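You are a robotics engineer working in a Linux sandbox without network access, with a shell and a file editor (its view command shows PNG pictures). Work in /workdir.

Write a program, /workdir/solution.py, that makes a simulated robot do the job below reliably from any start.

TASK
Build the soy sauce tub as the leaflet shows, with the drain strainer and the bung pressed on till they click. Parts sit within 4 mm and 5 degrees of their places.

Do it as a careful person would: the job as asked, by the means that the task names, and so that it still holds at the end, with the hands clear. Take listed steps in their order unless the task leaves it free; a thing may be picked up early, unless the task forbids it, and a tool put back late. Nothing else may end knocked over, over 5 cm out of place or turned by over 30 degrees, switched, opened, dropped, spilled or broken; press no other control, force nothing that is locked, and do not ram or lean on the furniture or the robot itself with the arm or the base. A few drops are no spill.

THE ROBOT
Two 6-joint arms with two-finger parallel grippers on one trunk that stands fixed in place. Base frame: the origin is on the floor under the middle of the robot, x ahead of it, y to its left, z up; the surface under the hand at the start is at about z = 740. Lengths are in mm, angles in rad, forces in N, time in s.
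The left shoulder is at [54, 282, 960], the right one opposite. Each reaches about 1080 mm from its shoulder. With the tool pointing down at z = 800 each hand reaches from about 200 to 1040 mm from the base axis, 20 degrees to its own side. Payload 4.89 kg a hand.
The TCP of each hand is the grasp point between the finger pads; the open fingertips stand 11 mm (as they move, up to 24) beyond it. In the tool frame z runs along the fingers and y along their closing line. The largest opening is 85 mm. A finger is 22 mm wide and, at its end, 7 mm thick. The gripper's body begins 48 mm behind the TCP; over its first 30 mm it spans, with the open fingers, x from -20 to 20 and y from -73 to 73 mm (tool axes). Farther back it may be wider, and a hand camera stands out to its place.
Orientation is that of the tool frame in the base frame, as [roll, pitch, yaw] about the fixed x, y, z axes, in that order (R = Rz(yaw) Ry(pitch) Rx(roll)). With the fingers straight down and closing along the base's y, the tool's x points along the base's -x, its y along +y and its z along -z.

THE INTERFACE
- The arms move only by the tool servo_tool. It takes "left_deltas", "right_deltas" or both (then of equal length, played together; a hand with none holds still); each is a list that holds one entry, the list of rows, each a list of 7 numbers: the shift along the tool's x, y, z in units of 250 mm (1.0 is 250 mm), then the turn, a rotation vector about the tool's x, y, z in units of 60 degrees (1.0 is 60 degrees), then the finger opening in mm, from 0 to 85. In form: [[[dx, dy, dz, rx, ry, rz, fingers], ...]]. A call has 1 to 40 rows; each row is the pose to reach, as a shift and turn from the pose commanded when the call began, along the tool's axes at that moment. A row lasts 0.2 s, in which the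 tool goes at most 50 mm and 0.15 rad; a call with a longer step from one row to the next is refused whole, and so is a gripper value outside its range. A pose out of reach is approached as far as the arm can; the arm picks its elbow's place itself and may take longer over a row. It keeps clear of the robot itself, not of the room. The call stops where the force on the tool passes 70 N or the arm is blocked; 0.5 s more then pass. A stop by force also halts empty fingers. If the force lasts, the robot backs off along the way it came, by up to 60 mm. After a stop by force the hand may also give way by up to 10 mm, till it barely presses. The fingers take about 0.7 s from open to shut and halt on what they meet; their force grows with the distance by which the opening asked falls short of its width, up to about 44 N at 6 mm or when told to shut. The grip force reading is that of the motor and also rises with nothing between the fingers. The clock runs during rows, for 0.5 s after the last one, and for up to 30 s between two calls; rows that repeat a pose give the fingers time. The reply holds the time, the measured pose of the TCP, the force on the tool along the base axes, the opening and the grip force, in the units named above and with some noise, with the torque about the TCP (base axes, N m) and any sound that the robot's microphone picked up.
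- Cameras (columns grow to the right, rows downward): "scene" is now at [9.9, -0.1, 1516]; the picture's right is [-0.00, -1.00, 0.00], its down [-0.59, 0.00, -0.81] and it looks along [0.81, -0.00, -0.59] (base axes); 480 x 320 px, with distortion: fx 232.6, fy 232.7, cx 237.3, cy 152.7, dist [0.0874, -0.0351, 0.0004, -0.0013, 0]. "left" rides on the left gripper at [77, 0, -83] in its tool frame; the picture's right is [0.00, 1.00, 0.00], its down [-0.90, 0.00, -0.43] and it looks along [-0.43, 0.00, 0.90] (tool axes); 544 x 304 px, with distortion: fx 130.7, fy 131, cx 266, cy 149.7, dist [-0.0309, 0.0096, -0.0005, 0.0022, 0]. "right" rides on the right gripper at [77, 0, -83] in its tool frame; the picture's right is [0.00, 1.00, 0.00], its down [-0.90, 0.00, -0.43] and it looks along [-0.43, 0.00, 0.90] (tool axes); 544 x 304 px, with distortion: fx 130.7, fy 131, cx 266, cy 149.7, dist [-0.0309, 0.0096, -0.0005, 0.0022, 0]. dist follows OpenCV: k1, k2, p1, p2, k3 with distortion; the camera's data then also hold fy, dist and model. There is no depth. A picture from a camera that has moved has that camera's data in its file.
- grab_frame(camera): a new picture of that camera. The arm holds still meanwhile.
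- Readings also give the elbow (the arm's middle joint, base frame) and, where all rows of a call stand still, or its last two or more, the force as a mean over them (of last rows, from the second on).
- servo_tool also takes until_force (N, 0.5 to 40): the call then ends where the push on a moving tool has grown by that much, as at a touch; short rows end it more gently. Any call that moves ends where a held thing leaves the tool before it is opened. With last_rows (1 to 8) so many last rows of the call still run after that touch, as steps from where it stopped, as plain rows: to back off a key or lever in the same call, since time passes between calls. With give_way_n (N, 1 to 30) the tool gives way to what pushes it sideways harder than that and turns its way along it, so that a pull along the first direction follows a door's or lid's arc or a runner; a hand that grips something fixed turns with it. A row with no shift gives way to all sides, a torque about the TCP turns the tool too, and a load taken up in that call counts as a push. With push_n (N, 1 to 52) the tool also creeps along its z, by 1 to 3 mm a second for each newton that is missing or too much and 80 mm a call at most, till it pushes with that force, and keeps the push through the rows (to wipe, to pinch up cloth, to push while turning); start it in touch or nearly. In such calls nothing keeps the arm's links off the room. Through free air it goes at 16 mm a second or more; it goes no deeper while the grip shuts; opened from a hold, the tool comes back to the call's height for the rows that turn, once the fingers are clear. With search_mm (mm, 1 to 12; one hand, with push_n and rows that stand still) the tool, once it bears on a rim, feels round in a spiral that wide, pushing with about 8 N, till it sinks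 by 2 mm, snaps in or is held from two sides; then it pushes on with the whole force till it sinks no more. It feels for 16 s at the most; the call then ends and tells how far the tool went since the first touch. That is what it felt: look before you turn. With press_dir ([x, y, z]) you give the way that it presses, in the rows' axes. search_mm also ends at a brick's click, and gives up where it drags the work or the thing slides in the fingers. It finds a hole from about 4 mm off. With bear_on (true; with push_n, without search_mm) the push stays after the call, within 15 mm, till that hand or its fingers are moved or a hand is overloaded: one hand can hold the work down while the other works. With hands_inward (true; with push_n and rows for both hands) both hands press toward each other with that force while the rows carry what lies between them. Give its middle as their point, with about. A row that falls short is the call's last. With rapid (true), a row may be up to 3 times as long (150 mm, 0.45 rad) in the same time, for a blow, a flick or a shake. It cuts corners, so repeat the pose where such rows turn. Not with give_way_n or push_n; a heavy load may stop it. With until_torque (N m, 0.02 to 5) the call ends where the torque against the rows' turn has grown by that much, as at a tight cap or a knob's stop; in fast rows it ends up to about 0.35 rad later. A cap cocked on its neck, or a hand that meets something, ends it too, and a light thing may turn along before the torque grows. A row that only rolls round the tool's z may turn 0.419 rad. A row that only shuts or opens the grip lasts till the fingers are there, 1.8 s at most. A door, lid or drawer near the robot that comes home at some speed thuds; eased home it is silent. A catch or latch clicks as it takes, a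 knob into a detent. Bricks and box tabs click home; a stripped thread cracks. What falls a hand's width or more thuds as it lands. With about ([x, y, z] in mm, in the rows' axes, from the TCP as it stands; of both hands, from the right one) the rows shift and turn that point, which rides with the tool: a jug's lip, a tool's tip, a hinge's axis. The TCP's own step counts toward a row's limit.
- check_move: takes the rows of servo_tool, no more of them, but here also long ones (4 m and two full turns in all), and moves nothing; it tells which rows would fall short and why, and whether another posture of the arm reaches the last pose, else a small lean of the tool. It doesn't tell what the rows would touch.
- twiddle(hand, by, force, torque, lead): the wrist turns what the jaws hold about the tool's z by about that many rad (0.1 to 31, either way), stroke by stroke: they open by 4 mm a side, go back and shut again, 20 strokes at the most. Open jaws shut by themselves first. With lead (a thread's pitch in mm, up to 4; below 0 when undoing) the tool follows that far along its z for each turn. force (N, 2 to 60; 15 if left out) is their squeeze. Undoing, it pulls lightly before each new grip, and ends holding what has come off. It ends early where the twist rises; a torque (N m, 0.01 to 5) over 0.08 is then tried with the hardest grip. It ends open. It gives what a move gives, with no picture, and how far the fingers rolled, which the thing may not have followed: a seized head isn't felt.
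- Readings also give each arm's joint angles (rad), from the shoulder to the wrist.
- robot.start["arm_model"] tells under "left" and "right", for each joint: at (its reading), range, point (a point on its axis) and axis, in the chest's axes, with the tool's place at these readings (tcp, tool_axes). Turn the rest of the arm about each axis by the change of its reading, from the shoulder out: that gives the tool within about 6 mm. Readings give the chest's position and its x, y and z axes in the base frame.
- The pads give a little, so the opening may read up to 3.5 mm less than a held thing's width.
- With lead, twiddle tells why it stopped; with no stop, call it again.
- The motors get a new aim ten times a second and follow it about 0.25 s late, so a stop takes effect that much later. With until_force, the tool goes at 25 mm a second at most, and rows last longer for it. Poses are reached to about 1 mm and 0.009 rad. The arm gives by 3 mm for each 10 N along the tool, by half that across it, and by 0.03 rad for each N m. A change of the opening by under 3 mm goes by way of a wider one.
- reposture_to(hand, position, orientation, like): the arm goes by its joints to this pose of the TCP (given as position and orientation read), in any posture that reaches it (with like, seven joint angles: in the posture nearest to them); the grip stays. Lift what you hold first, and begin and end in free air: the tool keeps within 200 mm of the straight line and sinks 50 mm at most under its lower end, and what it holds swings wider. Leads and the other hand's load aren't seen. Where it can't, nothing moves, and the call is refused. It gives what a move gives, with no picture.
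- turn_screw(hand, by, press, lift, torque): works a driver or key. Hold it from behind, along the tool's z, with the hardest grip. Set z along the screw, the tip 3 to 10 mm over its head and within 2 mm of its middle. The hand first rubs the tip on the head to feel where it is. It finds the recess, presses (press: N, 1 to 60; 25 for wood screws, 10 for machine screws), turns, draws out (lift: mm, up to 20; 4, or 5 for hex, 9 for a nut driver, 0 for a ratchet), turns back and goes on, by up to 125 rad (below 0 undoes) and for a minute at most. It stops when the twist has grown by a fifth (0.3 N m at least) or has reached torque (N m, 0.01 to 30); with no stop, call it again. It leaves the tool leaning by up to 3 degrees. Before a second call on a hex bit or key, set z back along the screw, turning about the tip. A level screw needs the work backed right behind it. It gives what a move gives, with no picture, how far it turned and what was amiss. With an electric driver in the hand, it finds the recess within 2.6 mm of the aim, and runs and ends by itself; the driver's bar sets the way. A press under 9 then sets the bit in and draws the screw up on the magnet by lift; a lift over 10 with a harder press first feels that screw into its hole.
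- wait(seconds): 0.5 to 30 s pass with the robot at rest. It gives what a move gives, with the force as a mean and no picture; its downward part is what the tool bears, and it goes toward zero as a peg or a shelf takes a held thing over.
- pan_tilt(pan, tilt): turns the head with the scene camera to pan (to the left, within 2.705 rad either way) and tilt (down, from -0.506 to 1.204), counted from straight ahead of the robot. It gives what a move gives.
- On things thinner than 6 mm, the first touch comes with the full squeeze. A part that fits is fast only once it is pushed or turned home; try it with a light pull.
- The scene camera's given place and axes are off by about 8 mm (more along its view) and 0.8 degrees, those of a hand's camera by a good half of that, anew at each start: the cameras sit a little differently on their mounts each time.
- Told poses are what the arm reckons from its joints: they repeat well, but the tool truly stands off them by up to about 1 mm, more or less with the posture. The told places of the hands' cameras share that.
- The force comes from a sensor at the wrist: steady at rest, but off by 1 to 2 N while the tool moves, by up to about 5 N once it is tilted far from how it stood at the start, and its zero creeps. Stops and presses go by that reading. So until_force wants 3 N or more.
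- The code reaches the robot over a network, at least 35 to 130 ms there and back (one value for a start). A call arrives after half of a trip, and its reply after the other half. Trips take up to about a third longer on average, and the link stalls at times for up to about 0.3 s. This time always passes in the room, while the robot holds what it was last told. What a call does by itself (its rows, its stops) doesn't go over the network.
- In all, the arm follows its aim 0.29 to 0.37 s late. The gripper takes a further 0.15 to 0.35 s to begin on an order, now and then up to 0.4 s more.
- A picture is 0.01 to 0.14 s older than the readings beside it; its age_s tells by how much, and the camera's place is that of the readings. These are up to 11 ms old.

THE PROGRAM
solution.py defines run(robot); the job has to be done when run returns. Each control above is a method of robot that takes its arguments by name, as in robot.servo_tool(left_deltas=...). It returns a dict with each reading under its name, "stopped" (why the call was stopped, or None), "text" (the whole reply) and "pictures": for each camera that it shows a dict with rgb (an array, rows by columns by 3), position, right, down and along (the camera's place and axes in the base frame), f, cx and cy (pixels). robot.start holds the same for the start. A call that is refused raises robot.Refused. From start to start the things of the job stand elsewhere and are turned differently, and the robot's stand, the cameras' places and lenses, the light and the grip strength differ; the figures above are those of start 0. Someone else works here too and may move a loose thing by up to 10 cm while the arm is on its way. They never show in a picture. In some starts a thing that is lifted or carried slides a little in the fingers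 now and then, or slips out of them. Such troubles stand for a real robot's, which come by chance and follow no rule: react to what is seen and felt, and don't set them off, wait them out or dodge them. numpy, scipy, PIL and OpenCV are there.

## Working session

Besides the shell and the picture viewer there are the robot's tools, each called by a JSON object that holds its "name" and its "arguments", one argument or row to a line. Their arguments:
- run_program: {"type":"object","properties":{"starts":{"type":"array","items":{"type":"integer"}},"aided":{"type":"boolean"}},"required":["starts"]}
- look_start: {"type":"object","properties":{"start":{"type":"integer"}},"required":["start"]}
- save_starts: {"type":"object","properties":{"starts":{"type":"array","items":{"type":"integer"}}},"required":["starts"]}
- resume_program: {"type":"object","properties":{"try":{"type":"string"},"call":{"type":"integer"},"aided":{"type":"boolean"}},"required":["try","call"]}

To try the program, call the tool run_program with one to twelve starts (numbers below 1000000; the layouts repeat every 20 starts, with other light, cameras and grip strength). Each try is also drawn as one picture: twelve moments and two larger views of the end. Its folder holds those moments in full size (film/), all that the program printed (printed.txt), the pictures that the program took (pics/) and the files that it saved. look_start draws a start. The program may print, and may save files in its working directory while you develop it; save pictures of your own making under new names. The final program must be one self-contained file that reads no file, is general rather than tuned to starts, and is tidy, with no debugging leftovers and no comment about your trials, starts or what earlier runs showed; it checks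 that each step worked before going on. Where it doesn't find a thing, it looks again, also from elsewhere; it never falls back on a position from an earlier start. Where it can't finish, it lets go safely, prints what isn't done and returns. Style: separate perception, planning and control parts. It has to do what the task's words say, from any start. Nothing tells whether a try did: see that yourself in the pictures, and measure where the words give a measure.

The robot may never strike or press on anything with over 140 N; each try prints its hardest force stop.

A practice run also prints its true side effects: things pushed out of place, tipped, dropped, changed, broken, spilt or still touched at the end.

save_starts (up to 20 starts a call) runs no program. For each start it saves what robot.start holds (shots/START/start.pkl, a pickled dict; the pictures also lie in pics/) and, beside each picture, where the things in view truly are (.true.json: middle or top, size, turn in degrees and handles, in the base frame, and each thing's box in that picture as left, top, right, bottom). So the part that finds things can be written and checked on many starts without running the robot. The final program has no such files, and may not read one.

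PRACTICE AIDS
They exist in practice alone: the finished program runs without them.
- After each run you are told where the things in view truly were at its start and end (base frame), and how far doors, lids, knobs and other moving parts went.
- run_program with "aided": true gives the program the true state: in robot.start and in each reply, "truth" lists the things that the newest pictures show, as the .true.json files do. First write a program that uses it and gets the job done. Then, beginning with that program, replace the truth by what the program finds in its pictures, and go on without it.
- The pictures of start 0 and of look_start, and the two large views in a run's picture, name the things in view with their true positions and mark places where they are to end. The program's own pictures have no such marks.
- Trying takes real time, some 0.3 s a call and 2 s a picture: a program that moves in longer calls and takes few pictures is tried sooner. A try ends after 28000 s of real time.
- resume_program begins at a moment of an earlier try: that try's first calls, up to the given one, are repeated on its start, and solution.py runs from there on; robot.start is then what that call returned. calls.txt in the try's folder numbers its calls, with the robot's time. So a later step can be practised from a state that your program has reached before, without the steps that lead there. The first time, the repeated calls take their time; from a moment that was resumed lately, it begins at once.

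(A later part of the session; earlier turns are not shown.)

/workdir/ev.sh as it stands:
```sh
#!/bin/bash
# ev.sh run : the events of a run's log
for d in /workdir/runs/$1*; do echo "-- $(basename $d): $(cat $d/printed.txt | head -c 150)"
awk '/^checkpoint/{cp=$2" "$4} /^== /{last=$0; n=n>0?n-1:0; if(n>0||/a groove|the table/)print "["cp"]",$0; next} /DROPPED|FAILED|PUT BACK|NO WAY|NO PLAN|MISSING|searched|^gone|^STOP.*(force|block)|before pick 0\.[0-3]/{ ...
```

{"name": "run_program", "arguments": {
  "starts": [58,59,60,61,62,63,64,65,66,67]
}}

```text
start 58: the program ran to its end; ended at 627 s after 334 calls; force stops 0; side effects: none; picture: runs/033_start58/film.png
truly, at the start (base frame, mm): tub bottom middle [805.0, -52.0, 780.0], turned -96.0 degrees; stave middle [820.0, 355.0, 812.0], turned -90.0 degrees; stave middle [820.0, 307.0, 812.0], turned -90.0 degrees; stave middle [820.0, 259.0, 812.0], turned -90.0 degrees; stave middle [820.0, 211.0, 812.0], turned -90.0 degrees; stave middle [820.0, 163.0, 812.0], turned -90.0 degrees; stave middle [820.0, 115.0, 812.0], turned -90.0 degrees; stave middle [915.0, 355.0, 812.0], turned -90.0 degrees; stave middle [915.0, 307.0, 812.0], turned -90.0 degrees; stave middle [915.0, 259.0, 812.0], turned -90.0 degrees; stave middle [915.0, 211.0, 812.0], turned -90.0 degrees; stave middle [915.0, 163.0, 812.0], turned -90.0 degrees; stave middle [915.0, 115.0, 812.0], turned -90.0 degrees; broad hoop middle [871.0, -263.0, 763.0], turned -90.0 degrees; narrow hoop middle [701.0, -263.0, 758.0], turned -90.0 degrees; drip dish middle [738.0, 135.0, 757.0], turned -90.0 degrees
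truly, at the end (base frame, mm): tub bottom middle [805.0, -52.0, 780.0], turned -96.0 degrees; stave middle [802.0, -108.0, 860.0], turned 144.0 degrees; stave middle [780.0, -82.0, 860.0], turned 114.0 degrees; stave middle [775.0, -48.0, 860.0], turned 84.0 degrees; stave middle [787.0, -17.0, 860.0], turned 54.0 degrees; stave middle [814.0, 5.0, 860.0], turned 24.0 degrees; stave middle [847.0, 10.0, 860.0], turned -6.0 degrees; broad hoop middle [839.0, -56.0, 825.0], turned -66.0 degrees; narrow hoop middle [840.0, -56.0, 902.0], turned -79.0 degrees; drip dish middle [718.0, -43.0, 763.0], turned -94.0 degrees; wooden tap middle [749.0, -46.0, 783.0], turned -96.0 degrees; tap key middle [737.0, -44.0, 793.0], turned -96.0 degrees; tub lid middle [841.0, -54.0, 932.0], turned -96.0 degrees; bung middle [841.0, -54.0, 933.0], turned -64.0 degrees; hoop board middle [788.0, -325.0, 754.0], turned -90.0 degrees
The tub is built.

start 59: the program ran to its end; ended at 646 s after 332 calls; force stops 0; side effects: none; picture: runs/033_start59/film.png
truly, at the start (base frame, mm): tub bottom middle [821.0, -58.0, 780.0], turned -91.0 degrees; stave middle [820.0, 355.0, 812.0], turned -90.0 degrees; stave middle [820.0, 307.0, 812.0], turned -90.0 degrees; stave middle [820.0, 259.0, 812.0], turned -90.0 degrees; stave middle [820.0, 211.0, 812.0], turned -90.0 degrees; stave middle [820.0, 163.0, 812.0], turned -90.0 degrees; stave middle [820.0, 115.0, 812.0], turned -90.0 degrees; stave middle [915.0, 355.0, 812.0], turned -90.0 degrees; stave middle [915.0, 307.0, 812.0], turned -90.0 degrees; stave middle [915.0, 259.0, 812.0], turned -90.0 degrees; stave middle [915.0, 211.0, 812.0], turned -90.0 degrees; stave middle [915.0, 163.0,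 812.0], turned -90.0 degrees; stave middle [915.0, 115.0, 812.0], turned -90.0 degrees; broad hoop middle [871.0, -263.0, 763.0], turned -90.0 degrees; narrow hoop middle [701.0, -263.0, 758.0], turned -90.0 degrees; drip dish middle [738.0, 135.0, 757.0], turned -90.0 degrees
truly, at the end (base frame, mm): tub bottom middle [822.0, -57.0, 780.0], turned -91.0 degrees; stave middle [823.0, -115.0, 860.0], turned 149.0 degrees; stave middle [800.0, -90.0, 860.0], turned 118.0 degrees; stave middle [792.0, -57.0, 860.0], turned 89.0 degrees; stave middle [802.0, -24.0, 860.0], turned 59.0 degrees; stave middle [826.0, -1.0, 860.0], turned 29.0 degrees; stave middle [892.0, -2.0, 860.0], turned -31.0 degrees; stave middle [859.0, 7.0, 860.0], turned -2.0 degrees; broad hoop middle [858.0, -58.0, 825.0], turned -61.0 degrees; narrow hoop middle [857.0, -57.0, 902.0], turned -75.0 degrees; drip dish middle [733.0, -55.0, 763.0], turned -89.0 degrees; wooden tap middle [765.0, -56.0, 783.0], turned -91.0 degrees; tap key middle [754.0, -57.0, 793.0], turned -91.0 degrees; tub lid middle [858.0, -59.0, 932.0], turned -92.0 degrees; bung middle [858.0, -59.0, 933.0], turned -103.0 degrees; hoop board middle [788.0, -325.0, 754.0], turned -90.0 degrees
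The tub is built.

start 60: the program ran to its end; ended at 731 s after 364 calls; force stops 0; side effects: none; picture: runs/033_start60/film.png
truly, at the start (base frame, mm): tub bottom middle [836.0, -36.0, 780.0], turned -81.0 degrees; stave middle [819.0, 354.0, 812.0], turned -90.0 degrees; stave middle [819.0, 306.0, 812.0], turned -90.0 degrees; stave middle [819.0, 258.0, 812.0], turned -90.0 degrees; stave middle [819.0, 210.0, 812.0], turned -90.0 degrees; stave middle [818.0, 162.0, 812.0], turned -90.0 degrees; stave middle [818.0, 114.0, 812.0], turned -90.0 degrees; stave middle [914.0, 354.0, 812.0], turned -90.0 degrees; stave middle [914.0, 306.0, 812.0], turned -90.0 degrees; stave middle [914.0, 258.0, 812.0], turned -90.0 degrees; stave middle [914.0, 210.0, 812.0], turned -90.0 degrees; stave middle [913.0, 162.0, 812.0], turned -90.0 degrees; stave middle [913.0, 114.0, 812.0], turned -90.0 degrees; broad hoop middle [868.0, -255.0, 763.0], turned -89.0 degrees; narrow hoop middle [698.0, -259.0, 758.0], turned -89.0 degrees; drip dish middle [736.0, 134.0, 757.0], turned -90.0 degrees
truly, at the end (base frame, mm): tub bottom middle [835.0, -36.0, 780.0], turned -81.0 degrees; stave middle [847.0, -92.0, 860.0], turned 159.0 degrees; stave middle [819.0, -72.0, 860.0], turned 129.0 degrees; stave middle [806.0, -41.0, 860.0], turned 99.0 degrees; stave middle [810.0, -7.0, 860.0], turned 69.0 degrees; stave middle [829.0, 21.0, 860.0], turned 39.0 degrees; stave middle [860.0, 34.0, 860.0], turned 9.0 degrees; broad hoop middle [871.0, -31.0, 825.0], turned -20.0 degrees; narrow hoop middle [870.0, -31.0, 902.0], turned -67.0 degrees; drip dish middle [748.0, -51.0, 763.0], turned -92.0 degrees; wooden tap middle [779.0, -45.0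, 783.0], turned -81.0 degrees; tap key middle [768.0, -47.0, 793.0], turned -81.0 degrees; tub lid middle [871.0, -30.0, 932.0], turned -81.0 degrees; bung middle [871.0, -30.0, 933.0], turned -81.0 degrees; hoop board middle [786.0, -319.0, 754.0], turned -89.0 degrees
The drain strainer isn't seen where it was; looking again.
The tub is built.

start 61: the program ran to its end; ended at 786 s after 413 calls; force stops 0; side effects: none; picture: runs/033_start61/film.png
truly, at the start (base frame, mm): tub bottom middle [809.0, -21.0, 780.0], turned -92.0 degrees; stave middle [820.0, 355.0, 812.0], turned -90.0 degrees; stave middle [820.0, 307.0, 812.0], turned -90.0 degrees; stave middle [820.0, 259.0, 812.0], turned -90.0 degrees; stave middle [820.0, 211.0, 812.0], turned -90.0 degrees; stave middle [820.0, 163.0, 812.0], turned -90.0 degrees; stave middle [820.0, 115.0, 812.0], turned -90.0 degrees; stave middle [915.0, 355.0, 812.0], turned -90.0 degrees; stave middle [915.0, 307.0, 812.0], turned -90.0 degrees; stave middle [915.0, 259.0, 812.0], turned -90.0 degrees; stave middle [915.0, 211.0, 812.0], turned -90.0 degrees; stave middle [915.0, 163.0, 812.0], turned -90.0 degrees; stave middle [915.0, 115.0, 812.0], turned -90.0 degrees; broad hoop middle [871.0, -263.0, 763.0], turned -90.0 degrees; narrow hoop middle [701.0, -263.0, 758.0], turned -90.0 degrees; drip dish middle [738.0, 135.0, 757.0], turned -90.0 degrees
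truly, at the end (base frame, mm): tub bottom middle [809.0, -21.0, 780.0], turned -92.0 degrees; stave middle [811.0, -79.0, 860.0], turned 148.0 degrees; stave middle [787.0, -53.0, 860.0], turned 118.0 degrees; stave middle [779.0, -21.0, 860.0], turned 88.0 degrees; stave middle [789.0, 12.0, 860.0], turned 59.0 degrees; stave middle [814.0, 35.0, 860.0], turned 28.0 degrees; broad hoop middle [845.0, -24.0, 825.0], turned -61.0 degrees; narrow hoop middle [845.0, -22.0, 902.0], turned -76.0 degrees; drip dish middle [720.0, -19.0, 763.0], turned -91.0 degrees; wooden tap middle [752.0, -20.0, 783.0], turned -91.0 degrees; tap key middle [741.0, -20.0, 793.0], turned -92.0 degrees; tub lid middle [846.0, -22.0, 932.0], turned -91.0 degrees; bung middle [846.0, -22.0, 933.0], turned -59.0 degrees; hoop board middle [788.0, -325.0, 754.0], turned -90.0 degrees
The stave slipped out of the hand; looking again.
The lid slipped out of the hand; looking again.
The tub is built.

start 62: the program ran to its end; ended at 641 s after 335 calls; force stops 0; side effects: none; picture: runs/033_start62/film.png
truly, at the start (base frame, mm): tub bottom middle [824.0, -30.0, 780.0], turned -95.0 degrees; stave middle [820.0, 355.0, 812.0], turned -90.0 degrees; stave middle [820.0, 307.0, 812.0], turned -90.0 degrees; stave middle [820.0, 259.0, 812.0], turned -90.0 degrees; stave middle [820.0, 211.0, 812.0], turned -90.0 degrees; stave middle [820.0, 163.0, 812.0], turned -90.0 degrees; stave middle [820.0, 115.0, 812.0], turned -90.0 degrees; stave middle [915.0, 355.0, 812.0], turned -90.0 degrees; stave middle [915.0, 307.0, 812.0], turned -90.0 degrees; stave middle [915.0, 259.0, 812.0], turned -90.0 degrees; stave middle [915.0, 211.0, 812.0], turned -90.0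 degrees; stave middle [915.0, 163.0, 812.0], turned -90.0 degrees; stave middle [915.0, 115.0, 812.0], turned -90.0 degrees; broad hoop middle [871.0, -263.0, 763.0], turned -90.0 degrees; narrow hoop middle [701.0, -263.0, 758.0], turned -90.0 degrees; drip dish middle [738.0, 135.0, 757.0], turned -90.0 degrees
truly, at the end (base frame, mm): tub bottom middle [824.0, -30.0, 780.0], turned -95.0 degrees; stave middle [822.0, -87.0, 860.0], turned 145.0 degrees; stave middle [800.0, -60.0, 860.0], turned 115.0 degrees; stave middle [793.0, -27.0, 860.0], turned 85.0 degrees; stave middle [806.0, 5.0, 860.0], turned 55.0 degrees; stave middle [865.0, 33.0, 860.0], turned -6.0 degrees; stave middle [832.0, 27.0, 860.0], turned 25.0 degrees; broad hoop middle [858.0, -33.0, 825.0], turned -35.0 degrees; narrow hoop middle [859.0, -34.0, 902.0], turned -65.0 degrees; drip dish middle [735.0, -21.0, 763.0], turned -95.0 degrees; wooden tap middle [766.0, -25.0, 783.0], turned -94.0 degrees; tap key middle [755.0, -24.0, 793.0], turned -96.0 degrees; tub lid middle [859.0, -34.0, 932.0], turned -95.0 degrees; bung middle [859.0, -34.0, 933.0], turned -96.0 degrees; hoop board middle [788.0, -325.0, 754.0], turned -90.0 degrees
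The tub is built.

start 63: the program ran to its end; ended at 654 s after 333 calls; force stops 0; side effects: none; picture: runs/033_start63/film.png
truly, at the start (base frame, mm): tub bottom middle [805.0, -55.0, 780.0], turned -99.0 degrees; stave middle [820.0, 355.0, 812.0], turned -90.0 degrees; stave middle [820.0, 307.0, 812.0], turned -90.0 degrees; stave middle [820.0, 259.0, 812.0], turned -90.0 degrees; stave middle [820.0, 211.0, 812.0], turned -90.0 degrees; stave middle [820.0, 163.0, 812.0], turned -90.0 degrees; stave middle [820.0, 115.0, 812.0], turned -90.0 degrees; stave middle [915.0, 355.0, 812.0], turned -90.0 degrees; stave middle [915.0, 307.0, 812.0], turned -90.0 degrees; stave middle [915.0, 259.0, 812.0], turned -90.0 degrees; stave middle [915.0, 211.0, 812.0], turned -90.0 degrees; stave middle [915.0, 163.0, 812.0], turned -90.0 degrees; stave middle [915.0, 115.0, 812.0], turned -90.0 degrees; broad hoop middle [871.0, -263.0, 763.0], turned -90.0 degrees; narrow hoop middle [701.0, -263.0, 758.0], turned -90.0 degrees; drip dish middle [738.0, 135.0, 757.0], turned -90.0 degrees
truly, at the end (base frame, mm): tub bottom middle [806.0, -57.0, 780.0], turned -98.0 degrees; stave middle [801.0, -114.0, 860.0], turned 142.0 degrees; stave middle [781.0, -87.0, 860.0], turned 111.0 degrees; stave middle [777.0, -53.0, 860.0], turned 81.0 degrees; stave middle [791.0, -22.0, 860.0], turned 52.0 degrees; stave middle [818.0, -1.0, 860.0], turned 22.0 degrees; broad hoop middle [841.0, -62.0, 825.0], turned -69.0 degrees; narrow hoop middle [843.0, -63.0, 902.0], turned -83.0 degrees; drip dish middle [718.0, -44.0, 763.0], turned -98.0 degrees; wooden tap middle [750.0, -49.0, 783.0], turned -99.0 degrees; tap key middle [739.0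, -46.0, 793.0], turned -99.0 degrees; tub lid middle [843.0, -61.0, 932.0], turned -98.0 degrees; bung middle [843.0, -61.0, 933.0], turned -53.0 degrees; hoop board middle [788.0, -325.0, 754.0], turned -90.0 degrees
The tub is built.

start 64: the program ran to its end; ended at 669 s after 335 calls; force stops 0; side effects: none; picture: runs/033_start64/film.png
truly, at the start (base frame, mm): tub bottom middle [832.0, -32.0, 780.0], turned -92.0 degrees; stave middle [820.0, 355.0, 812.0], turned -90.0 degrees; stave middle [820.0, 307.0, 812.0], turned -90.0 degrees; stave middle [820.0, 259.0, 812.0], turned -90.0 degrees; stave middle [820.0, 211.0, 812.0], turned -90.0 degrees; stave middle [820.0, 163.0, 812.0], turned -90.0 degrees; stave middle [820.0, 115.0, 812.0], turned -90.0 degrees; stave middle [915.0, 355.0, 812.0], turned -90.0 degrees; stave middle [915.0, 307.0, 812.0], turned -90.0 degrees; stave middle [915.0, 259.0, 812.0], turned -90.0 degrees; stave middle [915.0, 211.0, 812.0], turned -90.0 degrees; stave middle [915.0, 163.0, 812.0], turned -90.0 degrees; stave middle [915.0, 115.0, 812.0], turned -90.0 degrees; broad hoop middle [867.0, -256.0, 763.0], turned -90.0 degrees; narrow hoop middle [697.0, -257.0, 758.0], turned -90.0 degrees; drip dish middle [738.0, 135.0, 757.0], turned -90.0 degrees
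truly, at the end (base frame, mm): tub bottom middle [833.0, -32.0, 780.0], turned -92.0 degrees; stave middle [834.0, -88.0, 860.0], turned 148.0 degrees; stave middle [811.0, -63.0, 860.0], turned 118.0 degrees; stave middle [803.0, -30.0, 860.0], turned 88.0 degrees; stave middle [813.0, 2.0, 860.0], turned 58.0 degrees; stave middle [838.0, 25.0, 860.0], turned 28.0 degrees; broad hoop middle [869.0, -31.0, 825.0], turned -32.0 degrees; narrow hoop middle [868.0, -33.0, 902.0], turned -77.0 degrees; drip dish middle [744.0, -28.0, 763.0], turned -90.0 degrees; wooden tap middle [776.0, -30.0, 783.0], turned -91.0 degrees; tap key middle [765.0, -30.0, 793.0], turned -92.0 degrees; tub lid middle [869.0, -32.0, 931.0], turned -92.0 degrees; bung middle [869.0, -32.0, 933.0], turned -80.0 degrees; hoop board middle [785.0, -318.0, 754.0], turned -90.0 degrees
The tub is built.

start 65: the program ran to its end; ended at 773 s after 381 calls; force stops 0; side effects: none; picture: runs/033_start65/film.png
truly, at the start (base frame, mm): tub bottom middle [813.0, -32.0, 780.0], turned -90.0 degrees; stave middle [820.0, 355.0, 812.0], turned -90.0 degrees; stave middle [820.0, 307.0, 812.0], turned -90.0 degrees; stave middle [820.0, 259.0, 812.0], turned -90.0 degrees; stave middle [820.0, 211.0, 812.0], turned -90.0 degrees; stave middle [820.0, 163.0, 812.0], turned -90.0 degrees; stave middle [820.0, 115.0, 812.0], turned -90.0 degrees; stave middle [915.0, 355.0, 812.0], turned -90.0 degrees; stave middle [915.0, 307.0, 812.0], turned -90.0 degrees; stave middle [915.0, 259.0, 812.0], turned -90.0 degrees; stave middle [915.0, 211.0, 812.0], turned -90.0 degrees; stave middle [915.0, 163.0, 812.0], turned -90.0 degrees; stave middle [915.0, 115.0,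 812.0], turned -90.0 degrees; broad hoop middle [871.0, -263.0, 763.0], turned -90.0 degrees; narrow hoop middle [701.0, -263.0, 758.0], turned -90.0 degrees; drip dish middle [738.0, 135.0, 757.0], turned -90.0 degrees
truly, at the end (base frame, mm): tub bottom middle [811.0, -31.0, 780.0], turned -90.0 degrees; stave middle [814.0, -88.0, 860.0], turned 149.0 degrees; stave middle [790.0, -64.0, 860.0], turned 119.0 degrees; stave middle [781.0, -31.0, 860.0], turned 90.0 degrees; stave middle [790.0, 2.0, 860.0], turned 60.0 degrees; stave middle [815.0, 26.0, 860.0], turned 31.0 degrees; stave middle [847.0, 35.0, 860.0], turned 0.0 degrees; broad hoop middle [847.0, -31.0, 825.0], turned -60.0 degrees; narrow hoop middle [847.0, -31.0, 902.0], turned -72.0 degrees; drip dish middle [722.0, -31.0, 763.0], turned -89.0 degrees; wooden tap middle [753.0, -31.0, 783.0], turned -90.0 degrees; tap key middle [742.0, -31.0, 793.0], turned -90.0 degrees; tub lid middle [847.0, -29.0, 932.0], turned -90.0 degrees; bung middle [847.0, -29.0, 933.0], turned -78.0 degrees; hoop board middle [788.0, -325.0, 754.0], turned -90.0 degrees
The narrow hoop isn't seen where it was; looking again.
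The tub is built.

start 66: the program ran to its end; ended at 702 s after 355 calls; force stops 0; side effects: none; picture: runs/033_start66/film.png
truly, at the start (base frame, mm): tub bottom middle [827.0, -51.0, 780.0], turned -82.0 degrees; stave middle [820.0, 355.0, 812.0], turned -90.0 degrees; stave middle [820.0, 307.0, 812.0], turned -90.0 degrees; stave middle [820.0, 259.0, 812.0], turned -90.0 degrees; stave middle [820.0, 211.0, 812.0], turned -90.0 degrees; stave middle [820.0, 163.0, 812.0], turned -90.0 degrees; stave middle [820.0, 115.0, 812.0], turned -90.0 degrees; stave middle [915.0, 355.0, 812.0], turned -90.0 degrees; stave middle [915.0, 307.0, 812.0], turned -90.0 degrees; stave middle [915.0, 259.0, 812.0], turned -90.0 degrees; stave middle [915.0, 211.0, 812.0], turned -90.0 degrees; stave middle [915.0, 163.0, 812.0], turned -90.0 degrees; stave middle [915.0, 115.0, 812.0], turned -90.0 degrees; broad hoop middle [872.0, -262.0, 763.0], turned -91.0 degrees; narrow hoop middle [702.0, -260.0, 758.0], turned -91.0 degrees; drip dish middle [738.0, 135.0, 757.0], turned -90.0 degrees
truly, at the end (base frame, mm): tub bottom middle [827.0, -51.0, 780.0], turned -82.0 degrees; stave middle [838.0, -107.0, 860.0], turned 157.0 degrees; stave middle [811.0, -86.0, 860.0], turned 127.0 degrees; stave middle [798.0, -54.0, 860.0], turned 97.0 degrees; stave middle [802.0, -21.0, 860.0], turned 68.0 degrees; stave middle [823.0, 6.0, 860.0], turned 38.0 degrees; stave middle [888.0, 15.0, 860.0], turned -23.0 degrees; stave middle [855.0, 19.0, 860.0], turned 8.0 degrees; broad hoop middle [861.0, -46.0, 825.0], turned -51.0 degrees; narrow hoop middle [862.0, -46.0, 902.0], turned -82.0 degrees; drip dish middle [739.0, -62.0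, 763.0], turned -96.0 degrees; wooden tap middle [771.0, -58.0, 783.0], turned -82.0 degrees; tap key middle [760.0, -59.0, 793.0], turned -83.0 degrees; tub lid middle [864.0, -46.0, 932.0], turned -83.0 degrees; bung middle [864.0, -47.0, 933.0], turned -98.0 degrees; hoop board middle [788.0, -323.0, 754.0], turned -91.0 degrees
The spigot key isn't seen where it was; looking again.
The tub is built.

start 67: the program ran to its end; ended at 633 s after 326 calls; force stops 0; side effects: none; picture: runs/033_start67/film.png
truly, at the start (base frame, mm): tub bottom middle [838.0, -63.0, 780.0], turned -96.0 degrees; stave middle [820.0, 355.0, 812.0], turned -90.0 degrees; stave middle [820.0, 307.0, 812.0], turned -90.0 degrees; stave middle [820.0, 259.0, 812.0], turned -90.0 degrees; stave middle [820.0, 211.0, 812.0], turned -90.0 degrees; stave middle [820.0, 163.0, 812.0], turned -90.0 degrees; stave middle [820.0, 115.0, 812.0], turned -90.0 degrees; stave middle [915.0, 355.0, 812.0], turned -90.0 degrees; stave middle [915.0, 307.0, 812.0], turned -90.0 degrees; stave middle [915.0, 259.0, 812.0], turned -90.0 degrees; stave middle [915.0, 211.0, 812.0], turned -90.0 degrees; stave middle [915.0, 163.0, 812.0], turned -90.0 degrees; stave middle [915.0, 115.0, 812.0], turned -90.0 degrees; broad hoop middle [871.0, -263.0, 763.0], turned -90.0 degrees; narrow hoop middle [701.0, -263.0, 758.0], turned -90.0 degrees; drip dish middle [738.0, 135.0, 757.0], turned -90.0 degrees
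truly, at the end (base frame, mm): tub bottom middle [838.0, -63.0, 780.0], turned -96.0 degrees; stave middle [835.0, -120.0, 860.0], turned 144.0 degrees; stave middle [814.0, -93.0, 860.0], turned 114.0 degrees; stave middle [809.0, -60.0, 860.0], turned 83.0 degrees; stave middle [821.0, -28.0, 860.0], turned 54.0 degrees; stave middle [881.0, -2.0, 860.0], turned -6.0 degrees; stave middle [848.0, -7.0, 860.0], turned 24.0 degrees; broad hoop middle [874.0, -68.0, 825.0], turned -36.0 degrees; narrow hoop middle [873.0, -66.0, 902.0], turned -81.0 degrees; drip dish middle [750.0, -54.0, 763.0], turned -96.0 degrees; wooden tap middle [782.0, -57.0, 783.0], turned -97.0 degrees; tap key middle [771.0, -55.0, 793.0], turned -97.0 degrees; tub lid middle [876.0, -66.0, 932.0], turned -96.0 degrees; bung middle [876.0, -66.0, 933.0], turned -80.0 degrees; hoop board middle [788.0, -325.0, 754.0], turned -90.0 degrees
The tub is built.
```

```bash
cd /workdir && cp -r src src_033 && ./ev.sh 033
```

```text
-- 033_start58: The tub is built.
-- 033_start59: The tub is built.
-- 033_start60: The drain strainer isn't seen where it was; looking again.
The tub is built.
[0 32] == drain strainer right [903.4 -403.] 10.00 36 27.40
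 searched drain strainer 0.68 [907. -352.9 763.2] 3.46 7.89 3
[1 53] == drain strainer right [907.4 -352.2] 10.00 36 104.50
-- 033_start61: The stave slipped out of the hand; looking again.
The lid slipped out of the hand; looking again.
The tub is built.
[4 85] == stave 1 left [818.5 355.8] 50.00 11 115.00
 DROPPED [819.1 357. 910.6]
 searched stave 0.78 [817.6 370.8 814.6] 14.09 -0.65 3
[5 110] == stave 1 left [817.8 359.3] 50.00 11 206.20
[19 358] == lid left [700.1 296.4] 15.00 12 639.90
 DROPPED [732.3 227. 884.2]
 searched lid 0.80 [675.6 303.9 766.4] 0.00 -173.51 3
[20 383] == lid left [675.6 303.9] 15.00 12 729.50
-- 033_start62: The tub is built.
-- 033_start63: The tub is built.
-- 033_start64: The tub is built.
-- 033_start65: The narrow hoop isn't seen where it was; looking again.
The tub is built.
[17 317] == narrow hoop right [700.6 -263.9] 0.00 3 649.30
 before pick 0.20 277 [0.1 -0.9 0.1 0. 0. -0.4]
 searched narrow hoop 0.65 [706.1 -313.1 758.9] 0.00 -152.72 3
[18 337] == narrow hoop right [706.1 -313.1] 0.00 3 684.90
-- 033_start66: The spigot key isn't seen where it was; looking again.
The tub is built.
[3 76] == spigot key right [684.3 -407.8] 0.00 10 155.30
 before pick 0.38 65 [2.6 1.7 -0. 0. 0. 4.2]
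 searched spigot key 0.66 [687.6 -407.4 766.9] 0.00 179.66 3
[4 96] == spigot key right [687.6 -407.4] 0.00 10 191.00
-- 033_start67: The tub is built.
```

View /workdir/runs/033_start61/film.png

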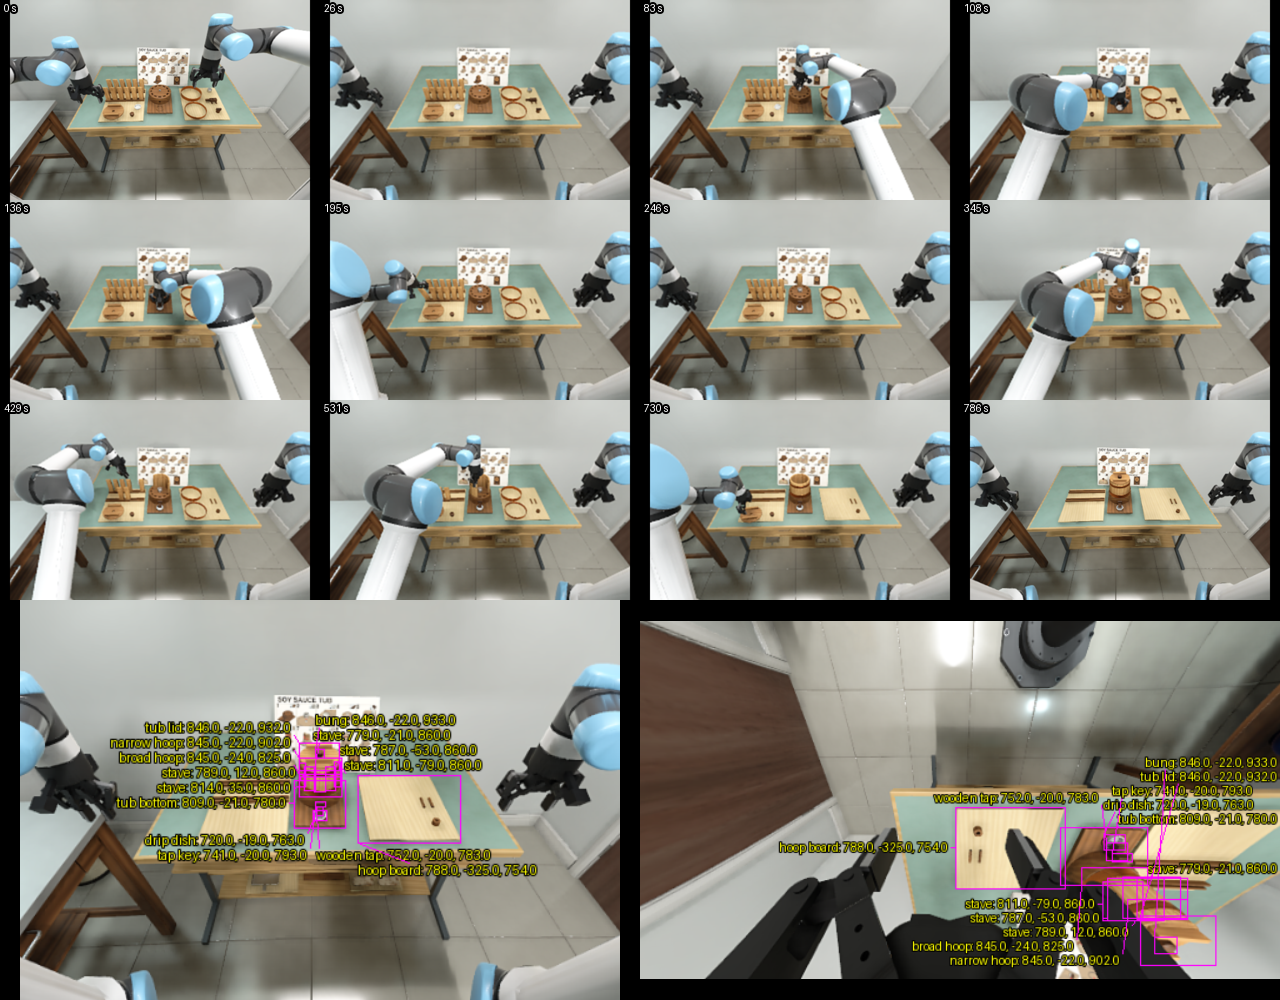

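```bash
cd /workdir && cat final.py && python final.py && wc solution.py && awk 'length>120{print FILENAME": "FNR": "length}' solution.py; grep -n -i "log(\|dbg\|truth\|checkpoint\|pickle\|open(" solution.py | head; python -m pyflakes solution.py 2>/dev/null | head
```

```text
"""writes solution.py from src/ without the development hooks"""
import glob,re,py_compile
s=''.join(open(f).read() for f in sorted(glob.glob('/workdir/src/[a-x]_*.py')))
def rep(a,b):
    global s; assert s.count(a)==1,(a,s.count(a)); s=s.replace(a,b)
rep('    if guesses != ():\n','')
rep('''        self.seen = self.listen(self.robot.grab_frame(camera=self.side))
        picture = self.seen["pictures"][self.side]
''','''        picture = self.listen(self.robot.grab_frame(camera=self.side))["pictures"][self.side]
''')
rep('''            if not restore(self):
                self.survey()
''','''            self.survey()
''')
s=re.sub(r'(?m)^ +((note|note_stop|keep_view|note_truth|sabotage|checkpoint)\(|self\.log = ).*\n','',s)
s+='\n\ndef run(robot):\n    Job(robot).run()\n'
open('/workdir/solution.py','w').write(s); py_compile.compile('/workdir/solution.py',doraise=True)
print(s.count('\n'),'lines; longest',max(map(len,s.split('\n'))))
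2074 lines; longest 121
  2074  13094 109547 solution.py
solution.py: 1072: 121
491:    return np.log(rgb + 0.02) @ np.float32([[1, 0, 0], [-1.5, -1.25, 1], [0.5, 1, 0]])
679:    likeness = weights * np.float32(np.log(0.1))
692:        likeness += weight * np.log(0.1 + view.likeness(flat, colour))
869:        self.odds = cv2.GaussianBlur(np.log(odds), None, 0.7)
```

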